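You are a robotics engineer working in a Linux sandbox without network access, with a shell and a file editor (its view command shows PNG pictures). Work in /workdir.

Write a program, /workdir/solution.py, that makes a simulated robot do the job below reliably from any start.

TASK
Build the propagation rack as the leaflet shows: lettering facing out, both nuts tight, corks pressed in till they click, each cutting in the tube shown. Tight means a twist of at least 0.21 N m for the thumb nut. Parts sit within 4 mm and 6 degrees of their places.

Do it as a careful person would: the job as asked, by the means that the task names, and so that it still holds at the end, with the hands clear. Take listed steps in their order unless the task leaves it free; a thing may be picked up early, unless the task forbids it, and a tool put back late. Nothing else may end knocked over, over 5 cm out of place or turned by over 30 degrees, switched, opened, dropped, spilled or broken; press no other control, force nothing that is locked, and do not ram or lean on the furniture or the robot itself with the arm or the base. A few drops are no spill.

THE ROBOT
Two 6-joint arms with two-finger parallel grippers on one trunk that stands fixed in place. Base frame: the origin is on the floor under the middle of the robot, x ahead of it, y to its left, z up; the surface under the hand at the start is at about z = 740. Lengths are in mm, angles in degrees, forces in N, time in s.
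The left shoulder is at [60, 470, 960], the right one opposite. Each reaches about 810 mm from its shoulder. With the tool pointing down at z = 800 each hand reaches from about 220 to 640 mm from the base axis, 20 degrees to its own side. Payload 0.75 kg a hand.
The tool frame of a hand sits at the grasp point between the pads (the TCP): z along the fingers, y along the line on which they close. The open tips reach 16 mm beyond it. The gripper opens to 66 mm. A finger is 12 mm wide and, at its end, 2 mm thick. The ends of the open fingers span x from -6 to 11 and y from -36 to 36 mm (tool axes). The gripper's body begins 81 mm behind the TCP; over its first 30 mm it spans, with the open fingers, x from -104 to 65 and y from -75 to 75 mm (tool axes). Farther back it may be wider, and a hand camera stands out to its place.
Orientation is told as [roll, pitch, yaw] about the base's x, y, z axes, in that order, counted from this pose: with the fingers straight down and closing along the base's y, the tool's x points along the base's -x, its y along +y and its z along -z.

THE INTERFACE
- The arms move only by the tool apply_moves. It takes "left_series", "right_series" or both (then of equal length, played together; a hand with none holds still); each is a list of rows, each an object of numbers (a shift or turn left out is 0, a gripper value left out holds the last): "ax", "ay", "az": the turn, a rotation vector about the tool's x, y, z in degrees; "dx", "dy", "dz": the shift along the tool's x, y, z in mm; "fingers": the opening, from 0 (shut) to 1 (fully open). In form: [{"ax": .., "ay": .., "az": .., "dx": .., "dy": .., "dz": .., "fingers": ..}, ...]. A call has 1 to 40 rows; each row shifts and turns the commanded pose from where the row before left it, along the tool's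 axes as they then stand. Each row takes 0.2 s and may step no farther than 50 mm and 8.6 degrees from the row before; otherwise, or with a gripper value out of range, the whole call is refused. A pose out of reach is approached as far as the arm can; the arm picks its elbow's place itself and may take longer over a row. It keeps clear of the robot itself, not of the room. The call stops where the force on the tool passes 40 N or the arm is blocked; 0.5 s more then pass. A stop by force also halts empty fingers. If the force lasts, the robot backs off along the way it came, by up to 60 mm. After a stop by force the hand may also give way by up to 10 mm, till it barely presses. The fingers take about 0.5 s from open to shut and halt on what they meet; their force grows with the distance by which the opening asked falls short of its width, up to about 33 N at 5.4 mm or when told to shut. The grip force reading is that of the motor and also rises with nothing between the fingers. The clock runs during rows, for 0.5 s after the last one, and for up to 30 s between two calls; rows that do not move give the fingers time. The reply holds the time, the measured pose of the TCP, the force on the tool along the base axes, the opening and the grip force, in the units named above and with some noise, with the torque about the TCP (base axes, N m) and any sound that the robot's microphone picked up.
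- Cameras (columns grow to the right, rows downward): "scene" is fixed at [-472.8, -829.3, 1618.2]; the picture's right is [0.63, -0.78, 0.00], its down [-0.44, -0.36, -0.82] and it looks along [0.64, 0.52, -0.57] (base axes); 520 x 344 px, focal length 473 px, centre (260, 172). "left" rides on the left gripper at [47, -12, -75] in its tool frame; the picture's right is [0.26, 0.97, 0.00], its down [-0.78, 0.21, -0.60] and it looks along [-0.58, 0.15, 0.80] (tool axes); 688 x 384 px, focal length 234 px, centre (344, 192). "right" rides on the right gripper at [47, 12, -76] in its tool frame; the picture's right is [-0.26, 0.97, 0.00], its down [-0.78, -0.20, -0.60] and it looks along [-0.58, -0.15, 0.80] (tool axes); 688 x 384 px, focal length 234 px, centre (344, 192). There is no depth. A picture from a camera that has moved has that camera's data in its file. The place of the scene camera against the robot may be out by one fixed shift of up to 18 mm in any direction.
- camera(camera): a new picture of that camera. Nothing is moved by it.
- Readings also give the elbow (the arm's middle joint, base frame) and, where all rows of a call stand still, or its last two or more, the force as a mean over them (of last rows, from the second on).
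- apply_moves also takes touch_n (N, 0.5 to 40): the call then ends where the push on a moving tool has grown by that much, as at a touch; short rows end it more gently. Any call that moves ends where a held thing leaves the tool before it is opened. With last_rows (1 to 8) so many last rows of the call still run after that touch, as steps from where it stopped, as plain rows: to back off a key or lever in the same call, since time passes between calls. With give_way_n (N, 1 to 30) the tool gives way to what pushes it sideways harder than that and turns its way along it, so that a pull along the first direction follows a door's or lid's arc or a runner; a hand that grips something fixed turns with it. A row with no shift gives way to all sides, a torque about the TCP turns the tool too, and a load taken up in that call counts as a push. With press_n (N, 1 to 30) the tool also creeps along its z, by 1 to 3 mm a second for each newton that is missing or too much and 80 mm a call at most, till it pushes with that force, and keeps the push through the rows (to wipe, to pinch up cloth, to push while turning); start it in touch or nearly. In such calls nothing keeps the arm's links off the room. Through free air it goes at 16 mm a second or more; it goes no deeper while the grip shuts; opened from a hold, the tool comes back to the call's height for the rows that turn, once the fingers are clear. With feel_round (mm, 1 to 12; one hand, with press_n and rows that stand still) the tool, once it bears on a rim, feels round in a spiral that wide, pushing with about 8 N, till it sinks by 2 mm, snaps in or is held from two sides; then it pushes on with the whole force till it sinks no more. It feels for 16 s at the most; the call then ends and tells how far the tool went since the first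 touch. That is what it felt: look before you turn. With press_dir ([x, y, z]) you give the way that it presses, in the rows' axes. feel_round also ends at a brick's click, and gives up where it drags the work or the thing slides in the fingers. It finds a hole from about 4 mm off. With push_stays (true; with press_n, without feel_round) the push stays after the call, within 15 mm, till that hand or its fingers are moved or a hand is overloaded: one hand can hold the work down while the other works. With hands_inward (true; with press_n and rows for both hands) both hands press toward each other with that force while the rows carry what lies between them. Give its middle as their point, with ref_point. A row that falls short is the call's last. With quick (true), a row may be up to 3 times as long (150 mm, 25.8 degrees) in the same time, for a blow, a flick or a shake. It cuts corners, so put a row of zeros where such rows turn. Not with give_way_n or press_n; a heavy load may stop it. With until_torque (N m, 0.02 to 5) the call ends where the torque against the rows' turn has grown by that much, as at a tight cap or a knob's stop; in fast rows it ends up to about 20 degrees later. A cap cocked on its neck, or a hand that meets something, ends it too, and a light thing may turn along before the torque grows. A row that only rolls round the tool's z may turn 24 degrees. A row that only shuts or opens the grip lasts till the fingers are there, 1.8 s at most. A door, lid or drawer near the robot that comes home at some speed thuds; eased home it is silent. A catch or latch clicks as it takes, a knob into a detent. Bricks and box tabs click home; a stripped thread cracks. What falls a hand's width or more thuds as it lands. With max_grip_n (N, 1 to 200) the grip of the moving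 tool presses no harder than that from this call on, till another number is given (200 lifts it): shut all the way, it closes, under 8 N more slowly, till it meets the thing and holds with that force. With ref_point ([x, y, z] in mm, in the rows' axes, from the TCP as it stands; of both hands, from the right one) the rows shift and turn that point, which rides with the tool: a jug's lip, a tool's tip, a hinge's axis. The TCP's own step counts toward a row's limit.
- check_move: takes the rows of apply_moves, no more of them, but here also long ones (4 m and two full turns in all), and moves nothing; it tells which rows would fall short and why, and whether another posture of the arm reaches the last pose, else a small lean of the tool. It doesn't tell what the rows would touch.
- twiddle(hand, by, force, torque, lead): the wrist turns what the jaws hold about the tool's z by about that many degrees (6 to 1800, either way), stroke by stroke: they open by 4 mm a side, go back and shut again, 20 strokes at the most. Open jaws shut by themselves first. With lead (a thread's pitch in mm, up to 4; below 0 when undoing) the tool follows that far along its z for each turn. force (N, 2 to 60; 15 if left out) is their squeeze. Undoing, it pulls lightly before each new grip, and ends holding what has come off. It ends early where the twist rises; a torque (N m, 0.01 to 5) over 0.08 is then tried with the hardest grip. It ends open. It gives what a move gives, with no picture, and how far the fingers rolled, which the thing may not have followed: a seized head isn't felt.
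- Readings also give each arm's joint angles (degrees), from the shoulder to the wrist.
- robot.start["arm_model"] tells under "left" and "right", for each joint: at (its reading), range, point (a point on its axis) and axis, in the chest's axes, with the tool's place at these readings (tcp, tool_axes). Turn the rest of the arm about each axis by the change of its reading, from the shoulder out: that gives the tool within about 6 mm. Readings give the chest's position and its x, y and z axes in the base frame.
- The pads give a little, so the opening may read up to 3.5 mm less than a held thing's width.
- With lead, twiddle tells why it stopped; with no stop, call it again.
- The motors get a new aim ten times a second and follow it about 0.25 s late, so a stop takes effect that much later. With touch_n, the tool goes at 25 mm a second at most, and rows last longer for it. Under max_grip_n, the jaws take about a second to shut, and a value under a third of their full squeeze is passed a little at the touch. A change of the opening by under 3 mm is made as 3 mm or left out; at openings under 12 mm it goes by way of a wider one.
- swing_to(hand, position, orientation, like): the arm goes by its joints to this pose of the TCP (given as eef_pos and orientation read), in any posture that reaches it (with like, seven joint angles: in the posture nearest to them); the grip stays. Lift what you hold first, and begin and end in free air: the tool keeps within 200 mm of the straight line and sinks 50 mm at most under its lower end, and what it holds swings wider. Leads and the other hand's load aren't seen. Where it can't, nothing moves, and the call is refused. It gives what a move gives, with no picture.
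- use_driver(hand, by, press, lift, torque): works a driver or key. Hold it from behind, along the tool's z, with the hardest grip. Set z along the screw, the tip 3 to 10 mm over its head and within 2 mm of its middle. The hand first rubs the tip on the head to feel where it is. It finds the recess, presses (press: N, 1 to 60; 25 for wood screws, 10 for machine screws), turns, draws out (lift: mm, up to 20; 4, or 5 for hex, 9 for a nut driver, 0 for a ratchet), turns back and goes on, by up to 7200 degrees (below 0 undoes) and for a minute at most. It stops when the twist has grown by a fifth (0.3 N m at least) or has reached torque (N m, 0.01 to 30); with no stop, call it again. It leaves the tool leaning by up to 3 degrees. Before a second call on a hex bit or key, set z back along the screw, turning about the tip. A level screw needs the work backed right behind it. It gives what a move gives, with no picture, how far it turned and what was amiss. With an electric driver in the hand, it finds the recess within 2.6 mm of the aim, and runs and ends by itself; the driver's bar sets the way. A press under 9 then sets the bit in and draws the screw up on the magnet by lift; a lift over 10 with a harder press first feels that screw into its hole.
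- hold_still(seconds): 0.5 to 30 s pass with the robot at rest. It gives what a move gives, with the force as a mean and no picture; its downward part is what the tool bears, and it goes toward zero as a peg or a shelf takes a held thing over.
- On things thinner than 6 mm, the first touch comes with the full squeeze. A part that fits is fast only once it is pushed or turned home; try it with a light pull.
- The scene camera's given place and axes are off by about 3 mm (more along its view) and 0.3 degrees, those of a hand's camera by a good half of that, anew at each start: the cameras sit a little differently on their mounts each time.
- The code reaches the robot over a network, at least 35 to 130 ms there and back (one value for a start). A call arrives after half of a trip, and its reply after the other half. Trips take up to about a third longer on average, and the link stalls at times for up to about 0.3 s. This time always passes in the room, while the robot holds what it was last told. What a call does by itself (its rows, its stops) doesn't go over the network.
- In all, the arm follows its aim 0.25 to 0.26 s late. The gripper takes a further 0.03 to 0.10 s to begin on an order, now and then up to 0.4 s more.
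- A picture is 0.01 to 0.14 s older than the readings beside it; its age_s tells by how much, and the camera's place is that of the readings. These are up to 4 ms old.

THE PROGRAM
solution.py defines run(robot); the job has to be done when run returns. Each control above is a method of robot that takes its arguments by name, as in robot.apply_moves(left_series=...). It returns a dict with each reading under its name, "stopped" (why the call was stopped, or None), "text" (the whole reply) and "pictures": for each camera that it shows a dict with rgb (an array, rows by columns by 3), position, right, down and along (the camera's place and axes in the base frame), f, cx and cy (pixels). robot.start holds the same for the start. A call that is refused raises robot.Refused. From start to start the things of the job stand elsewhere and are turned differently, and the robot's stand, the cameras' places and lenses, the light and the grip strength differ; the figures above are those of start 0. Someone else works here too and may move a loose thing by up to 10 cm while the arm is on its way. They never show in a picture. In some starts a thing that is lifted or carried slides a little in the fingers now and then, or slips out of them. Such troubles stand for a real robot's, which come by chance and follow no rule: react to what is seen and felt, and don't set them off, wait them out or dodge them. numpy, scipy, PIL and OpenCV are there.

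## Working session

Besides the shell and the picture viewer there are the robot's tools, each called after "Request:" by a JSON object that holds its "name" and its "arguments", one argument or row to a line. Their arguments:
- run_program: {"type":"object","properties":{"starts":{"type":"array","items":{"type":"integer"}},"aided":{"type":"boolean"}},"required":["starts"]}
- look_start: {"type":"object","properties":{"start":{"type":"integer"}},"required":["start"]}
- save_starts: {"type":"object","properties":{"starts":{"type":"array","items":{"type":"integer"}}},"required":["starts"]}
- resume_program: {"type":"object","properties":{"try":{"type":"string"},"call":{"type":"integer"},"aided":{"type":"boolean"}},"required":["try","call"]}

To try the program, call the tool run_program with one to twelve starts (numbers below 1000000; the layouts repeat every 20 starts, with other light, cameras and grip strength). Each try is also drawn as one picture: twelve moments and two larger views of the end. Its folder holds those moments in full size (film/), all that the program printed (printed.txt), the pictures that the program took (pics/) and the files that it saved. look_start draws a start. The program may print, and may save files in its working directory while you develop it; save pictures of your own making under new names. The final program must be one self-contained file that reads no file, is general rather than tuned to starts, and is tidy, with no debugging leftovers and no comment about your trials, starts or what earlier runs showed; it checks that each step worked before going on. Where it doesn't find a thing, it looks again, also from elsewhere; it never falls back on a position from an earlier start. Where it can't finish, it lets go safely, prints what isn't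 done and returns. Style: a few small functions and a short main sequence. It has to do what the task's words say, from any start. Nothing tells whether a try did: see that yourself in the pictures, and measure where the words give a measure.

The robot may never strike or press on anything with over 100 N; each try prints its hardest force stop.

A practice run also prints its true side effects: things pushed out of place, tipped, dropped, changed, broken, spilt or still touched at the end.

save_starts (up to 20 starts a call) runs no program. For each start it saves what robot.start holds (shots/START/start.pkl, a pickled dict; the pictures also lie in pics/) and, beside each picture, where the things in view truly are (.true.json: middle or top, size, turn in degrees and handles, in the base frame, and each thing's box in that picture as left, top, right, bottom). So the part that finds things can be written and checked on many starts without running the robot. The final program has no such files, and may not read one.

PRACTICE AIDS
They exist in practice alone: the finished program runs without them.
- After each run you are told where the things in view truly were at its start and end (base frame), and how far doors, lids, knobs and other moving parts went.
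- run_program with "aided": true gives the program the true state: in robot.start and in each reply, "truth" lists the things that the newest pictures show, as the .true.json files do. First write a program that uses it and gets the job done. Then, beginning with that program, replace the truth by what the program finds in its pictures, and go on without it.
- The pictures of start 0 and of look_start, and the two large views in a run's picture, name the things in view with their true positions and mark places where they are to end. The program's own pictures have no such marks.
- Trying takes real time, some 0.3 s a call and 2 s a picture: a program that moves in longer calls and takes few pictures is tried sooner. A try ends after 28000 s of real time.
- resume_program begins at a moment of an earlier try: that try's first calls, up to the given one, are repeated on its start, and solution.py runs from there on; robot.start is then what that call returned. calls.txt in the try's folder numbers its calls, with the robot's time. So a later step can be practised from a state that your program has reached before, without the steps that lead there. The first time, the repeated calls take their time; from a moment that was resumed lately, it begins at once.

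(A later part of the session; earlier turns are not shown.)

View /workdir/v/a.png

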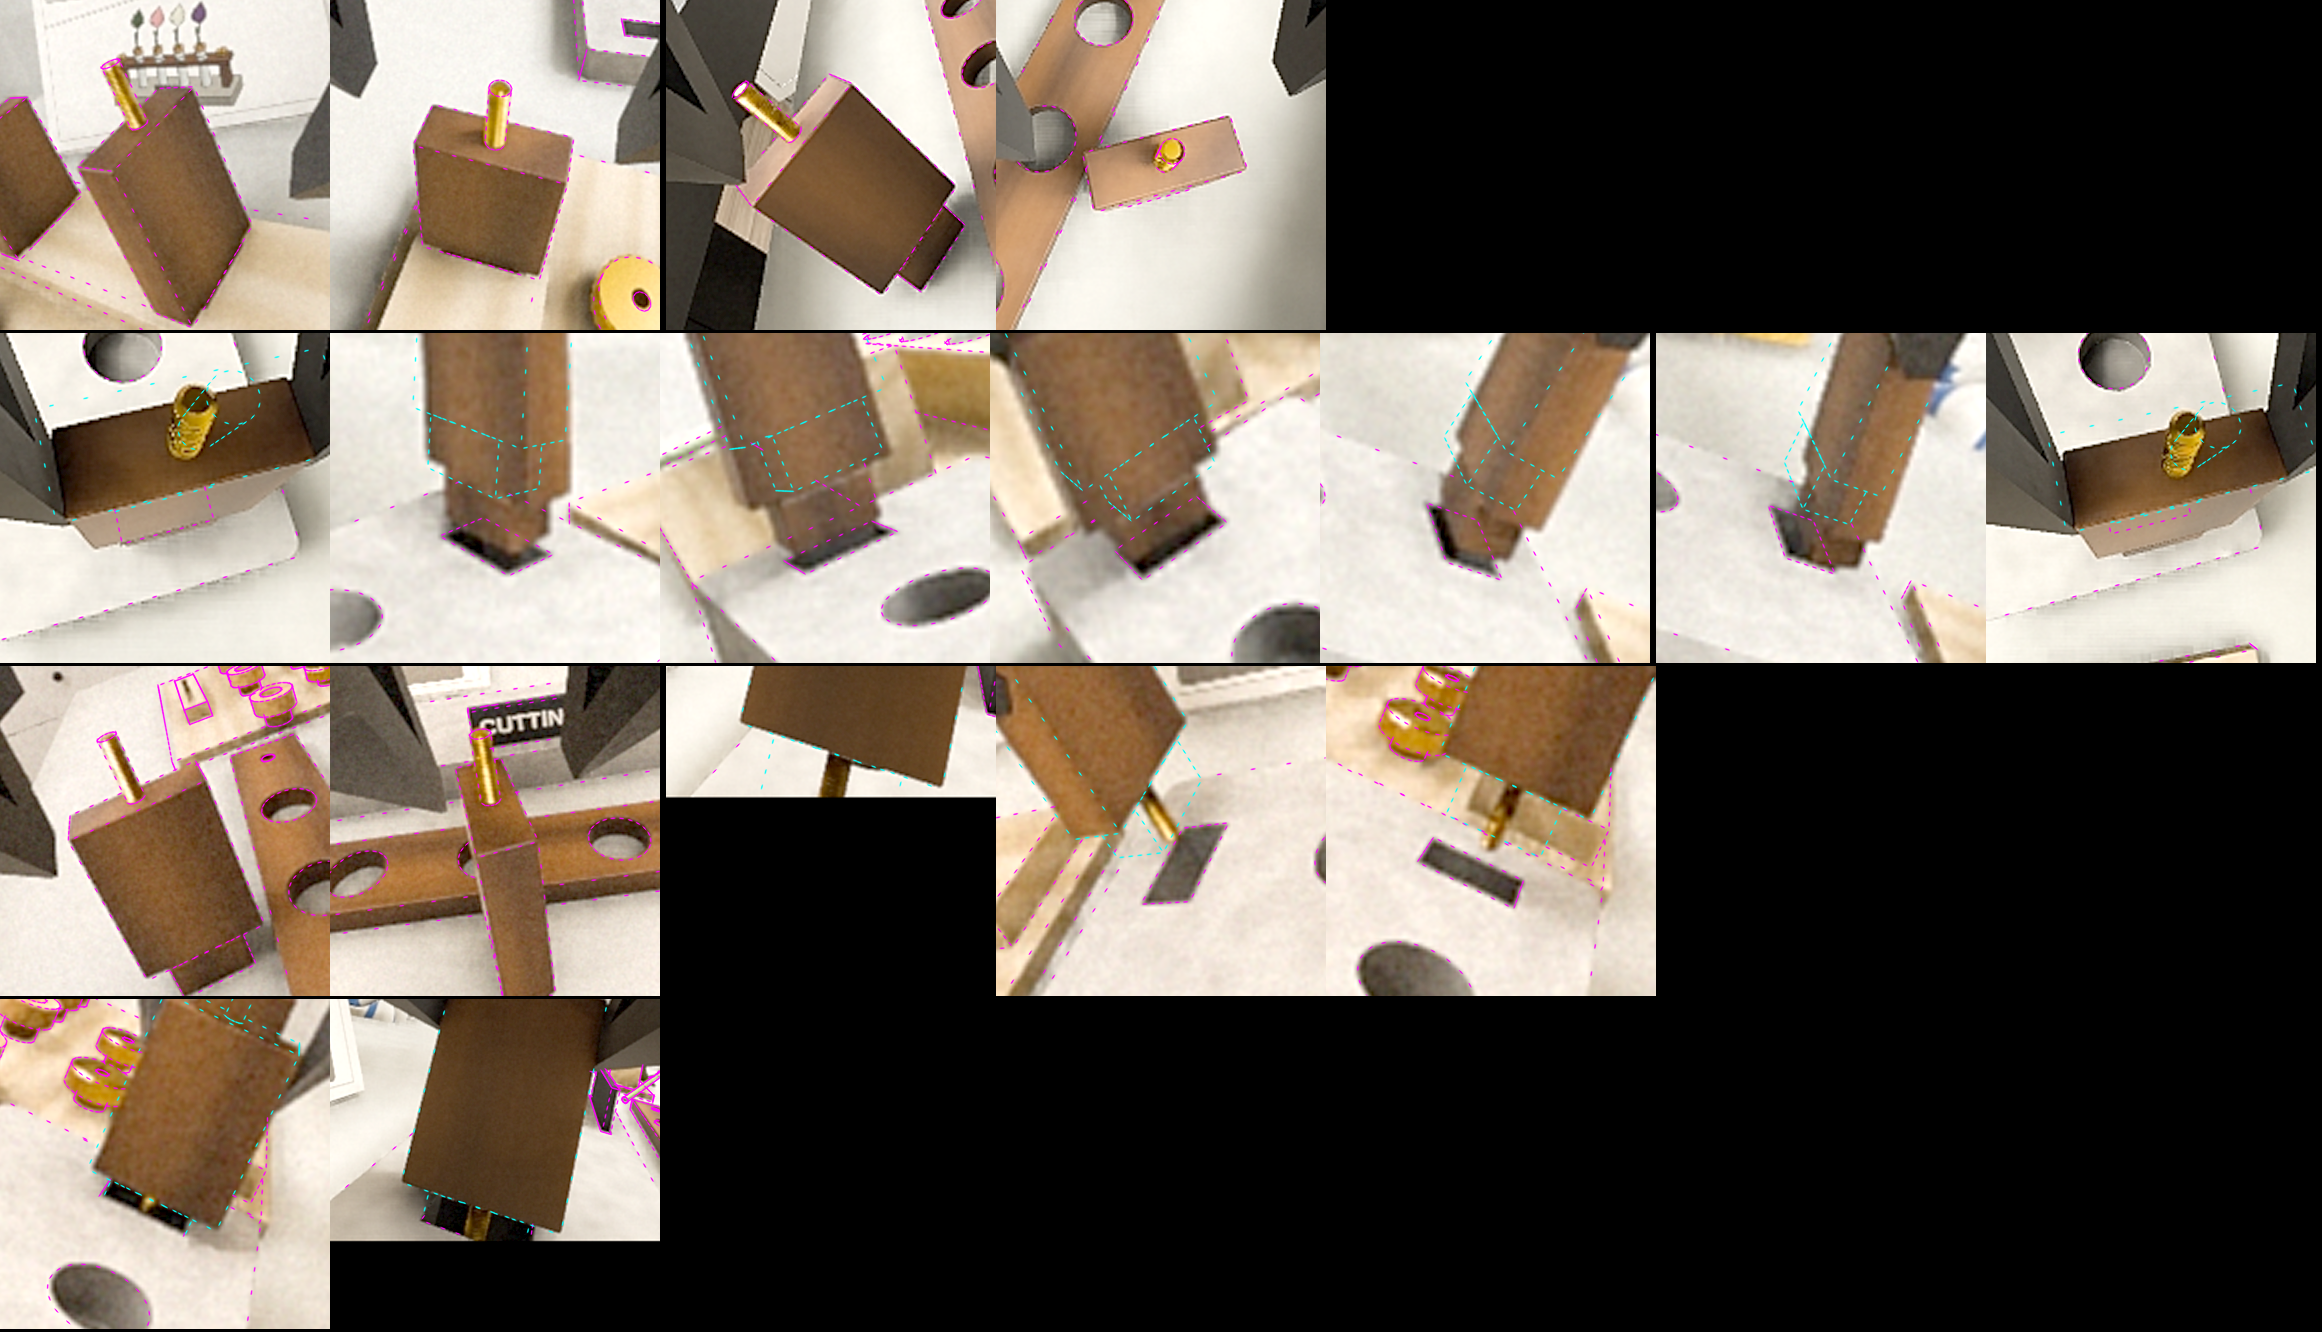

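```bash
cd /workdir; ls runs/049_start705/snap | head -50; ls runs/049_start715/snap | head -60; wc -l src/*.py; cat dev/vs.py
```

```text
001_take_name_plate.png
002_up_name_plate.png
003_seated_name_plate.png
004_take_upright.png
005_take_upright.png
006_up_upright.png
007_seated_upright.png
008_take_upright.png
009_up_upright.png
010_seated_upright.png
011_take_rail.png
012_closer_rail.png
001_closer_upright.png
002_take_name_plate.png
003_up_name_plate.png
004_seated_name_plate.png
005_take_upright.png
006_take_upright.png
007_up_upright.png
008_seated_upright.png
009_take_upright.png
010_take_upright.png
011_take_upright.png
012_up_upright.png
013_seated_upright.png
014_take_rail.png
015_up_rail.png
016_seated_rail.png
017_take_thumb_nut.png
018_up_thumb_nut.png
019_seated_thumb_nut.png
020_take_thumb_nut.png
021_take_thumb_nut.png
022_up_thumb_nut.png
023_seated_thumb_nut.png
024_take_tube.png
025_up_tube.png
026_in_tube.png
027_seated_tube.png
028_take_tube.png
029_up_tube.png
030_in_tube.png
031_seated_tube.png
032_take_tube.png
033_up_tube.png
034_in_tube.png
035_stuck_tube.png
036_up_tube.png
037_in_tube.png
038_stuck_tube.png
039_up_tube.png
040_in_tube.png
041_stuck_tube.png
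042_closer_tube.png
   101 src/00_head.py
    91 src/10_solids.py
   118 src/15_shapes.py
   231 src/20_arm.py
   151 src/30_calib.py
   163 src/40_fit.py
   140 src/45_world.py
   210 src/50_find.py
    53 src/55_survey.py
   126 src/56_all.py
   221 src/60_plan.py
   180 src/70_handle.py
   136 src/80_build.py
    89 src/85_nuts.py
    27 src/86_corks.py
   129 src/90_main.py
  2166 total
"""vs.py [per-row] files...: tiles pictures into v/a.png"""
import sys,cv2,numpy as np
a=sys.argv[1:]; n=int(a.pop(0)) if a[0].isdigit() else 1
ims=[cv2.imread(f) for f in a]; h=max(i.shape[0] for i in ims)
rows=[np.hstack([np.pad(i,((0,h-i.shape[0]+3),(0,6),(0,0))) for i in ims[k:k+n]]) for k in range(0,len(ims),n)]; w=max(r.shape[1] for r in rows)
cv2.imwrite('/workdir/v/a.png',np.vstack([np.pad(r,((0,0),(0,w-r.shape[1]),(0,0))) for r in rows]))
```

```bash
cd /workdir; cat src/00_head.py src/15_shapes.py src/45_world.py
```

```text
"""Builds the propagation rack with two arms and their hand cameras.

The arms are first calibrated from a round of pictures.  Every part has a small 3D model that is
fitted to the edges in the pictures: before it is picked, in the hand, and again where it ends.
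Lengths are in mm, angles in degrees, and a pose is a 4x4 matrix in the robot's base frame.
"""
import contextlib
import itertools

import cv2
import numpy as np
from numpy.linalg import inv, norm
from scipy import ndimage
from scipy.optimize import linear_sum_assignment
from scipy.spatial import ConvexHull
from scipy.spatial.distance import cdist
from scipy.spatial.transform import Rotation

TABLE = 740.0
X, Z = np.eye(3)[[0, 2]]
RANDOM = np.random.default_rng(0)


class Trouble(Exception):
    """A step did not work."""


class Hopeless(Exception):
    """There is no use in trying again."""


# ---------------------------------------------------------------- poses

def shift(x=0.0, y=0.0, z=0.0):
    pose = np.eye(4)
    pose[:3, 3] = x, y, z
    return pose


def spin(axis, angle):
    """Turns about axis 0, 1 or 2, one for each angle given."""
    angle = np.radians(angle)
    pose = np.tile(np.eye(4), np.shape(angle) + (1, 1))
    i, j = (axis + 1) % 3, (axis + 2) % 3
    pose[..., i, i] = pose[..., j, j] = np.cos(angle)
    pose[..., j, i], pose[..., i, j] = np.sin(angle), -np.sin(angle)
    return pose


def nudge(step):
    """The pose made of a shift (step[:3]) and a rotation vector (step[3:])."""
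    pose = shift(*step[:3])
    pose[:3, :3] = cv2.Rodrigues(np.radians(np.asarray(step[3:], float)))[0]
    return pose


def step_between(a, b):
    """The shift and rotation vector, in the axes of a, that lead from a to b."""
    change = inv(a) @ b
    return np.r_[change[:3, 3], Rotation.from_matrix(change[:3, :3]).as_rotvec(degrees=True)]


def adjoint(pose):
    """The matrix that turns a small step in this frame into the same motion as seen from outside it."""
    turn = pose[:3, :3]
    return np.block([[turn, np.radians(np.cross(pose[:3, 3], turn.T)).T], [0 * turn, turn]])


def put(pose, points):
    """Points given in a frame, as seen from outside it."""
    return np.asarray(points, float) @ np.swapaxes(pose[..., :3, :3], -1, -2) + (
        pose[:3, 3] if pose.ndim == 2 else pose[..., None, :3, 3])


def unit(vectors):
    return vectors / np.maximum(norm(vectors, axis=-1, keepdims=True), 1e-9)


def frame(origin, z_axis, x_hint=X):
    """The pose at origin with this z axis and its x axis as near to x_hint as can be."""
    z = unit(np.asarray(z_axis, float))
    y = unit(np.cross(z, np.asarray(x_hint) + [1e-4, 2e-4, 3e-4]))
    pose = shift(*origin)
    pose[:3, :3] = np.c_[np.cross(y, z), y, z]
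    return pose


def tilt(pose):
    """How far the z axis leans from straight up."""
    return np.degrees(np.arccos(np.clip(pose[..., 2, 2], -1, 1)))


def heading(vector):
    return np.degrees(np.arctan2(vector[..., 1], vector[..., 0]))


def pointing(at, yaw=0.0, lean=0.0, roll=0.0):
    """A tool pose: the fingers point down and lean by `lean` toward the heading `yaw`."""
    return shift(*at) @ spin(2, yaw) @ spin(1, 180 - lean) @ spin(0, roll)


# ---------------------------------------------------------------- models of the things

class Shape:
    """A rigid model: convex solids, and points along its edges to be looked for in pictures."""

    def __init__(self):
        self.solids, self.rods = [], []
        self.edges = np.zeros((0, 4, 3))    # point, step to the next one, normals of its faces (one at a hole)
        self.tones = np.zeros(0, int)
        self.skin = np.zeros((0, 3))

    def edge(self, points, steps, normals, others, tone):
        self.edges = np.vstack([self.edges, np.stack(np.broadcast_arrays(points, steps, normals, others), 1)])
        self.tones = np.r_[self.tones, [tone] * len(points)]

    def line(self, start, end, normal, other, tone):
        count = int(np.sqrt(norm(end - start)) * 1.4 + 0.31)
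        step = (end - start) / count
        self.edge(start + np.outer(np.arange(count) + 0.5, step), step, normal, other, tone)

    def block(self, xs, ys, zs, tone):
        self.solids.append(hull(corners(xs, ys, zs)))
        grid = [np.linspace(low, high, int((high - low) / 12) + 2) for low, high in (xs, ys, zs)]
        self.skin = np.vstack([self.skin, corners(*grid)])
        limits, axes = np.array([xs, ys, zs], float), np.eye(3)
        for axis, a, b in itertools.product(range(3), (0, 1), (0, 1)):
            i, j = (axis + 1) % 3, (axis + 2) % 3
            ends = limits[i, a] * axes[i] + limits[j, b] * axes[j] + np.outer(limits[axis], axes[axis])
            self.line(*ends, (2 * a - 1) * axes[i], (2 * b - 1) * axes[j], tone)
        return self

    def circle(self, radius, z, x, y, face, side, tone):
        count = int(radius * 0.8 + 10.13)
        out = ring(1, 0, count)
        self.edge(ring(radius, z, count, x, y), np.cross(Z, out) * radius * 2 * np.pi / count,
                  face * Z, out * side, tone)

    def rod(self, start, end, radius, tone):
        """The two sides of something round, which shift with the viewpoint."""
        self.rods.append((frame(start, np.subtract(end, start)), norm(np.subtract(end, start)), radius, tone))
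        return self

    def drum(self, radius, zs, tone):
        self.solids.append(hull(np.vstack([ring(radius, z) for z in zs])))
        levels = np.linspace(*zs, int((zs[1] - zs[0]) / 8) + 2)
        self.skin = np.vstack([self.skin] + [ring(radius, z, 8) for z in levels])
        self.rod(zs[0] * Z, zs[1] * Z, radius, tone)
        for z, face in zip(zs, (-1, 1)):
            self.circle(radius, z, 0, 0, face, 1, tone)
        return self

    def lump(self, points):
        """A solid without edges to look for."""
        self.solids.append(hull(points))
        self.skin = np.vstack([self.skin, points])
        return self

    def bores(self, radius, z, xs=(0,), y=0, face=1):
        for x in xs:
            self.circle(radius, z, x, y, face, 0, self.tones[0])
        return self

    def recess(self, length, width, z, xs=(0,), y=0):
        for x in xs:
            rim = corners((x - length / 2, x + length / 2), (y - width / 2, y + width / 2), (z,))[[0, 2, 3, 1, 0]]
            for start, end in zip(rim, rim[1:]):
                self.line(start, end, Z, 0 * Z, self.tones[0])
        return self

    def balls(self):
        return np.c_[self.skin, np.zeros(len(self.skin))]

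    def outline(self, eye):
        """The edges that face the eye: points, steps, the way out (0 if there is none), tones."""
        points, steps, first, second = np.swapaxes(self.edges, 0, 1)
        sight = unit(eye - points)
        facing = np.stack([(first * sight).sum(1), (second * sight).sum(1)])
        shown = facing.max(0) > 0.08
        out = np.where(second.any(1)[:, None], (first + second) * (facing.min(0) < 0)[:, None], np.cross(Z, steps))
        parts = [(points[shown], steps[shown], out[shown], self.tones[shown])]
        for pose, length, radius, tone in self.rods:
            count, aside = int(np.sqrt(length) * 1.4 + 0.31), put(inv(pose), eye)[:2]
            for side in (-1, 1) if norm(aside) > 1.2 * radius else ():
                out = (pose @ spin(2, heading(aside) + side * np.degrees(np.arccos(radius / norm(aside)))))[:3, 0]
                step = np.tile(pose[:3, 2] * length / count, (count, 1))
                parts.append((pose[:3, 3] + radius * out + step.cumsum(0) - step / 2, step,
                              np.tile(out, (count, 1)), np.full(count, tone)))
        return [np.concatenate(column) for column in zip(*parts)]


GREY, PINE, WALNUT, BRASS, CORK, STEM, BLACK, GLASS, SHADE, GREEN, PINK, WHITE, PURPLE = range(13)
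SOCKETS, STUDS, SLOTS = (-90, -30, 30, 90), (-145, 145), (-84, -28, 28, 84)

# The base's origin is in its top face, with x along it and y toward its back; the trays stand alike.
BASE = (Shape().block((-170, 170), (-50, 50), (-25.5, 0), GREY).bores(13.2, 0, SOCKETS, 12)
        .recess(16.7, 28.6, 0, STUDS, 12).recess(81.4, 6, 0, y=-36))
RAIL = (Shape().block((-164.8, 164.8), (-21.9, 21.9), (0.9, 11.9), WALNUT)
        .bores(13.6, 12, SOCKETS).bores(3.85, 12, STUDS))
PLATE = Shape().block((-39.7, 39.7), (-2.4, 2.4), (0, 42), BLACK)
UPRIGHT = (Shape().block((-7.9, 7.9), (-21.7, 21.7), (0, 60), WALNUT)
           .block((-7.8, 7.8), (-13.7, 13.7), (-15, 0), WALNUT).drum(2.85, (60, 81.8), BRASS))
NUT = Shape().drum(14.8, (7, 16), BRASS).drum(7.5, (0, 7), BRASS).bores(2.9, 16).bores(2.9, 0, face=-1)
STOPPER = Shape().drum(14.9, (0.3, 12), CORK).drum(9.2, (-10, 0.3), CORK).bores(7.3, 12).bores(4, -10, face=-1)
TUBE = Shape().drum(12.4, (0, 110), GLASS)
CUTTING = (Shape().drum(3.2, (2, 167), STEM).drum(3.7, (134, 141), BRASS)
           .rod((0, 5, 141.5), (0, 18, 149.5), 1.6, STEM).rod((0, 18, 149.5), (0, 30, 159.5), 1.5, STEM)
           .lump(np.vstack([corners((-2, 2), (3, 6), (140,)), corners((-2, 2), (28, 32), (160,)), [(0, 16, 152)]]))
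           .lump(np.array([(0, 28, 158), (-15, 34, 169), (15, 34, 169), (-22, 45, 179), (22, 45, 179), (0, 48, 186),
                           (-14, 62, 189), (14, 62, 189), (0, 52, 178), (0, 76, 196)])))
STALK = np.linspace((0, 9, 143.3), (0, 28, 157.3), 6)     # of the leaf, which stands off toward y
LEAF = np.array([(0, 36, 172), (-9, 42, 180), (9, 42, 180), (0, 48, 184), (-8, 55, 189), (8, 55, 189), (0, 62, 191)])
PARTS_TRAY = (Shape().block((-110, 110), (-110, 110), (0, 8.7), PINE).block((-100, 100), (55, 105), (8.7, 24.7), PINE)
              .block((-50, 50), (-90, -70), (8.7, 21.7), PINE))
PLANT_TRAY = (Shape().block((-115, 115), (-100, 100), (0, 8.3), PINE).block((-110, 110), (-80, -40), (8.3, 43.3), PINE)
              .block((-110, 110), (8, 32), (8.3, 63.3), PINE).bores(13.5, 43.3, SLOTS, -60).bores(4.5, 63.3, SLOTS, 20))
LEAFLET = Shape().lump(corners((-225, 225), (0, 330), (-4, 1)))     # x along its foot, z out of its face
PLATFORM = Shape().lump(corners((-260, 186), (-620, 620), (600, 838)))
FAR_SIDE = Shape().lump(corners((660, 1100), (-900, 900), (600, 840)))     # of the table, where other things may lie
# ---------------------------------------------------------------- moving clear of things

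BERTH = 22     # the arms keep this much farther from each other than from things


class World:
    """The arms and all that is known of the things on the table."""

    def __init__(self, robot):
        self.robot = robot
        self.arms = left, right = Arm(robot, "left"), Arm(robot, "right")
        left.other, right.other = right, left
        self.things = [Thing("platform", PLATFORM, shift())]
        self.rack = []     # the base and all that is on it

    def add(self, name, shape, pose=None):
        self.things.append(Thing(name, shape, pose))
        return self.things[-1]

    def of(self, shape):
        return [thing for thing in self.things if thing.shape is shape]

    def clicks(self):
        return sum(arm.clicks for arm in self.arms)

    def but(self, *left_out):
        """The things whose places are known, but for these."""
        return [thing for thing in self.things if thing not in left_out and thing.pose is not None]


def gaps(spheres, things):
    """The least gap from each set of spheres to the table and to those of the things that no hand holds."""
    centres, radii = spheres[..., :3].reshape(-1, 3), spheres[..., 3].ravel()
    gap = np.minimum(centres[:, 2] - TABLE - radii, 30)
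    for thing in things:
        if not thing.arm:
            skin, local = thing.shape.skin, put(inv(thing.pose), centres)
            to_box = np.maximum(skin.min(0) - local, local - skin.max(0)).max(1)
            near = to_box - radii < gap
            apart = np.maximum(distances(thing.shape.solids, local[near]).min(1), to_box[near])
            gap[near] = np.minimum(gap[near], apart - radii[near])
    return gap.reshape(spheres.shape[:-1]).min(-1)


def room_for(arm, q, things):
    """How much room the arm and its load have in these postures: to the things, and to the other arm's berth."""
    body = arm.body(q)
    return np.stack([gaps(body, things), ball_gaps(body, arm.other.body(arm.other.q)) - BERTH], -1)


def strain(q):
    """Grows where an arm is stretched out or near a joint's end; infinite where it cannot go."""
    near = np.minimum(q - JOINT_LOW, JOINT_HIGH - q) / [10, 8, 14, 15, 14, 15]
    return np.nan_to_num(np.exp(-near).sum(-1) + np.abs(q[..., 3]) / 300, nan=np.inf)


def route(arm, goal, things):
    """Postures that lead to the goal with room to spare; none if there is no way."""
    ends, carries_tube = np.array([arm.q, goal]), bool(arm.held) and arm.held.shape is TUBE
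    tools, end_room = arm.tool(ends), room_for(arm, ends, things)

    def clear(a, b):
        path = np.linspace(a, b, int(abs(b - a) @ [.7, .7, .5, .25, .25, .15]) + 3)
        poses = arm.tool(path)
        if carries_tube and tilt(poses @ arm.held.grip).max() > 25:
            return False
        away = cdist(poses[:, :3, 3], tools[:, :3, 3])[..., None]
        return (room_for(arm, path, things) > np.minimum((end_room - 1 + growth * away).min(1), margin)).all()

    def legs(a, b):
        """The postures that lead from a to b, if they are clear; a tube is set upright again and again."""
        stops = list(np.linspace(a, b, 2 + carries_tube * int(abs(b - a).max() / 55 + 0.55)))
        for i in range(1, len(stops) - 1):
            top = arm.tool(stops[i]) @ arm.held.grip @ shift(z=100)
            stops[i] = arm.solve(frame(top[:3, 3], Z, top[:3, 0]) @ shift(z=-100) @ inv(arm.held.grip))
        return stops if np.isfinite(stops).all() and all(map(clear, stops, stops[1:])) else []

    def near(end):
        ways = RANDOM.normal([-20, 0, 100], [50, 50, 70], (30, 3)) * RANDOM.uniform(0.3, 1.3, (30, 1))
        vias = arm.solve(np.array([shift(*way) @ tools[end] @ shift(z=-RANDOM.uniform(0, 60)) for way in ways]))
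        return [ends[end]] + [via for via in vias[np.isfinite(vias[:, 0])][:14] if clear(ends[end], via)]

    if (end_room[1] <= [0, 3 - BERTH if arm.other.held else 0]).any():     # hands come close only to pass a thing on
        return []
    for margin, growth in ((24, .2), (14, .08), (6, 0), (6, 0)):
        if way := legs(*ends):
            return way[1:]
        paths = [np.array([ends[0], a, b, goal]) for a, b in itertools.product(near(0), near(1))]
        for path in sorted(paths, key=lambda path: norm(np.diff(path, axis=0), axis=1).sum())[:90]:
            if way := legs(path[1], path[2]):
                return [q for before, q in zip([ends[0], *way], [*way, goal]) if (q != before).any()]
    return []


def go(world, arm, tool, may_ask=True):
    """Moves an arm round all things; it may ask the other arm to make room."""
    goal = arm.reach(tool)
    if abs(goal - arm.q).max() > 1.5:
        way = route(arm, goal, world.but())
        if not way and not arm.other.held and may_ask:
            park(world, arm.other, False)
            way = route(arm, goal, world.but())
        if not way:
            raise Trouble("the %s arm finds no clear way" % arm.side)
        arm.travel(*way, pace=0.6 if arm.held else 0.9)


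def park(world, arm, may_ask=True):
    go(world, arm, pointing((280, np.sign(arm.shoulder[1, 3]) * 430, 1070)), may_ask)


def view(world, arm, points, eyes=(), avoid=None, distance=185, flattest=100):
    """Takes a picture of these points, if it can, from another direction than from these eyes."""
    if arm.width < OPENING - 2:
        arm.open_to(OPENING)
    middle, count = points.mean(0), 4000
    tools = (shift(*middle) @ spin(2, RANDOM.uniform(0, 360, count)) @ spin(1, 180 - RANDOM.uniform(0, flattest, count))
             @ spin(2, RANDOM.uniform(0, 360, count)))
    far = RANDOM.choice([.9, 1, 1.1, 1.2, 1.35, 1.5, 1.8, 2.3], count) * distance
    tools[:, :3, 3] -= np.einsum("nij,nj->ni", tools[:, :3, :3], arm.mount[:3, 3] + np.outer(far, [-.33, 0, .94]))
    q, places = arm.solve(tools), (tools @ arm.mount)[:, :3, 3]
    cost = strain(q) + norm(np.nan_to_num(q - arm.q), axis=1) / 300 + far / distance
    for eye in eyes:
        cost += 2.5 * np.maximum(unit(places - middle) @ unit(eye - middle) - 0.3, 0) ** 2
    blockers = placed(hand_solids(arm.other.width), arm.other.tool()) + [
        solid for thing in world.but() if not thing.arm and thing.shape is not TUBE
        and distances(thing.shape.solids, put(inv(thing.pose), points)).min() > 1
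        for solid in placed(thing.shape.solids, thing.pose)]
    best = np.argsort(cost)[:min(250, np.isfinite(cost).sum())]
    if len(best):
        room = room_for(arm, q[best], world.but() + [Thing("far side", FAR_SIDE, shift())])
        best = best[(room > [24, 15]).all(1) & (avoid is None or ball_gaps(arm.body(q[best]), avoid) > BERTH + 6)]
    for i in sorted(best[:40], key=lambda i: cost[i] + 4 * hidden(blockers, places[i], points).mean())[:4]:
        way = route(arm, q[i], world.but())
        if way:
            arm.travel(*way, pace=0.9)
            return [Shot(arm)]
    return []
```

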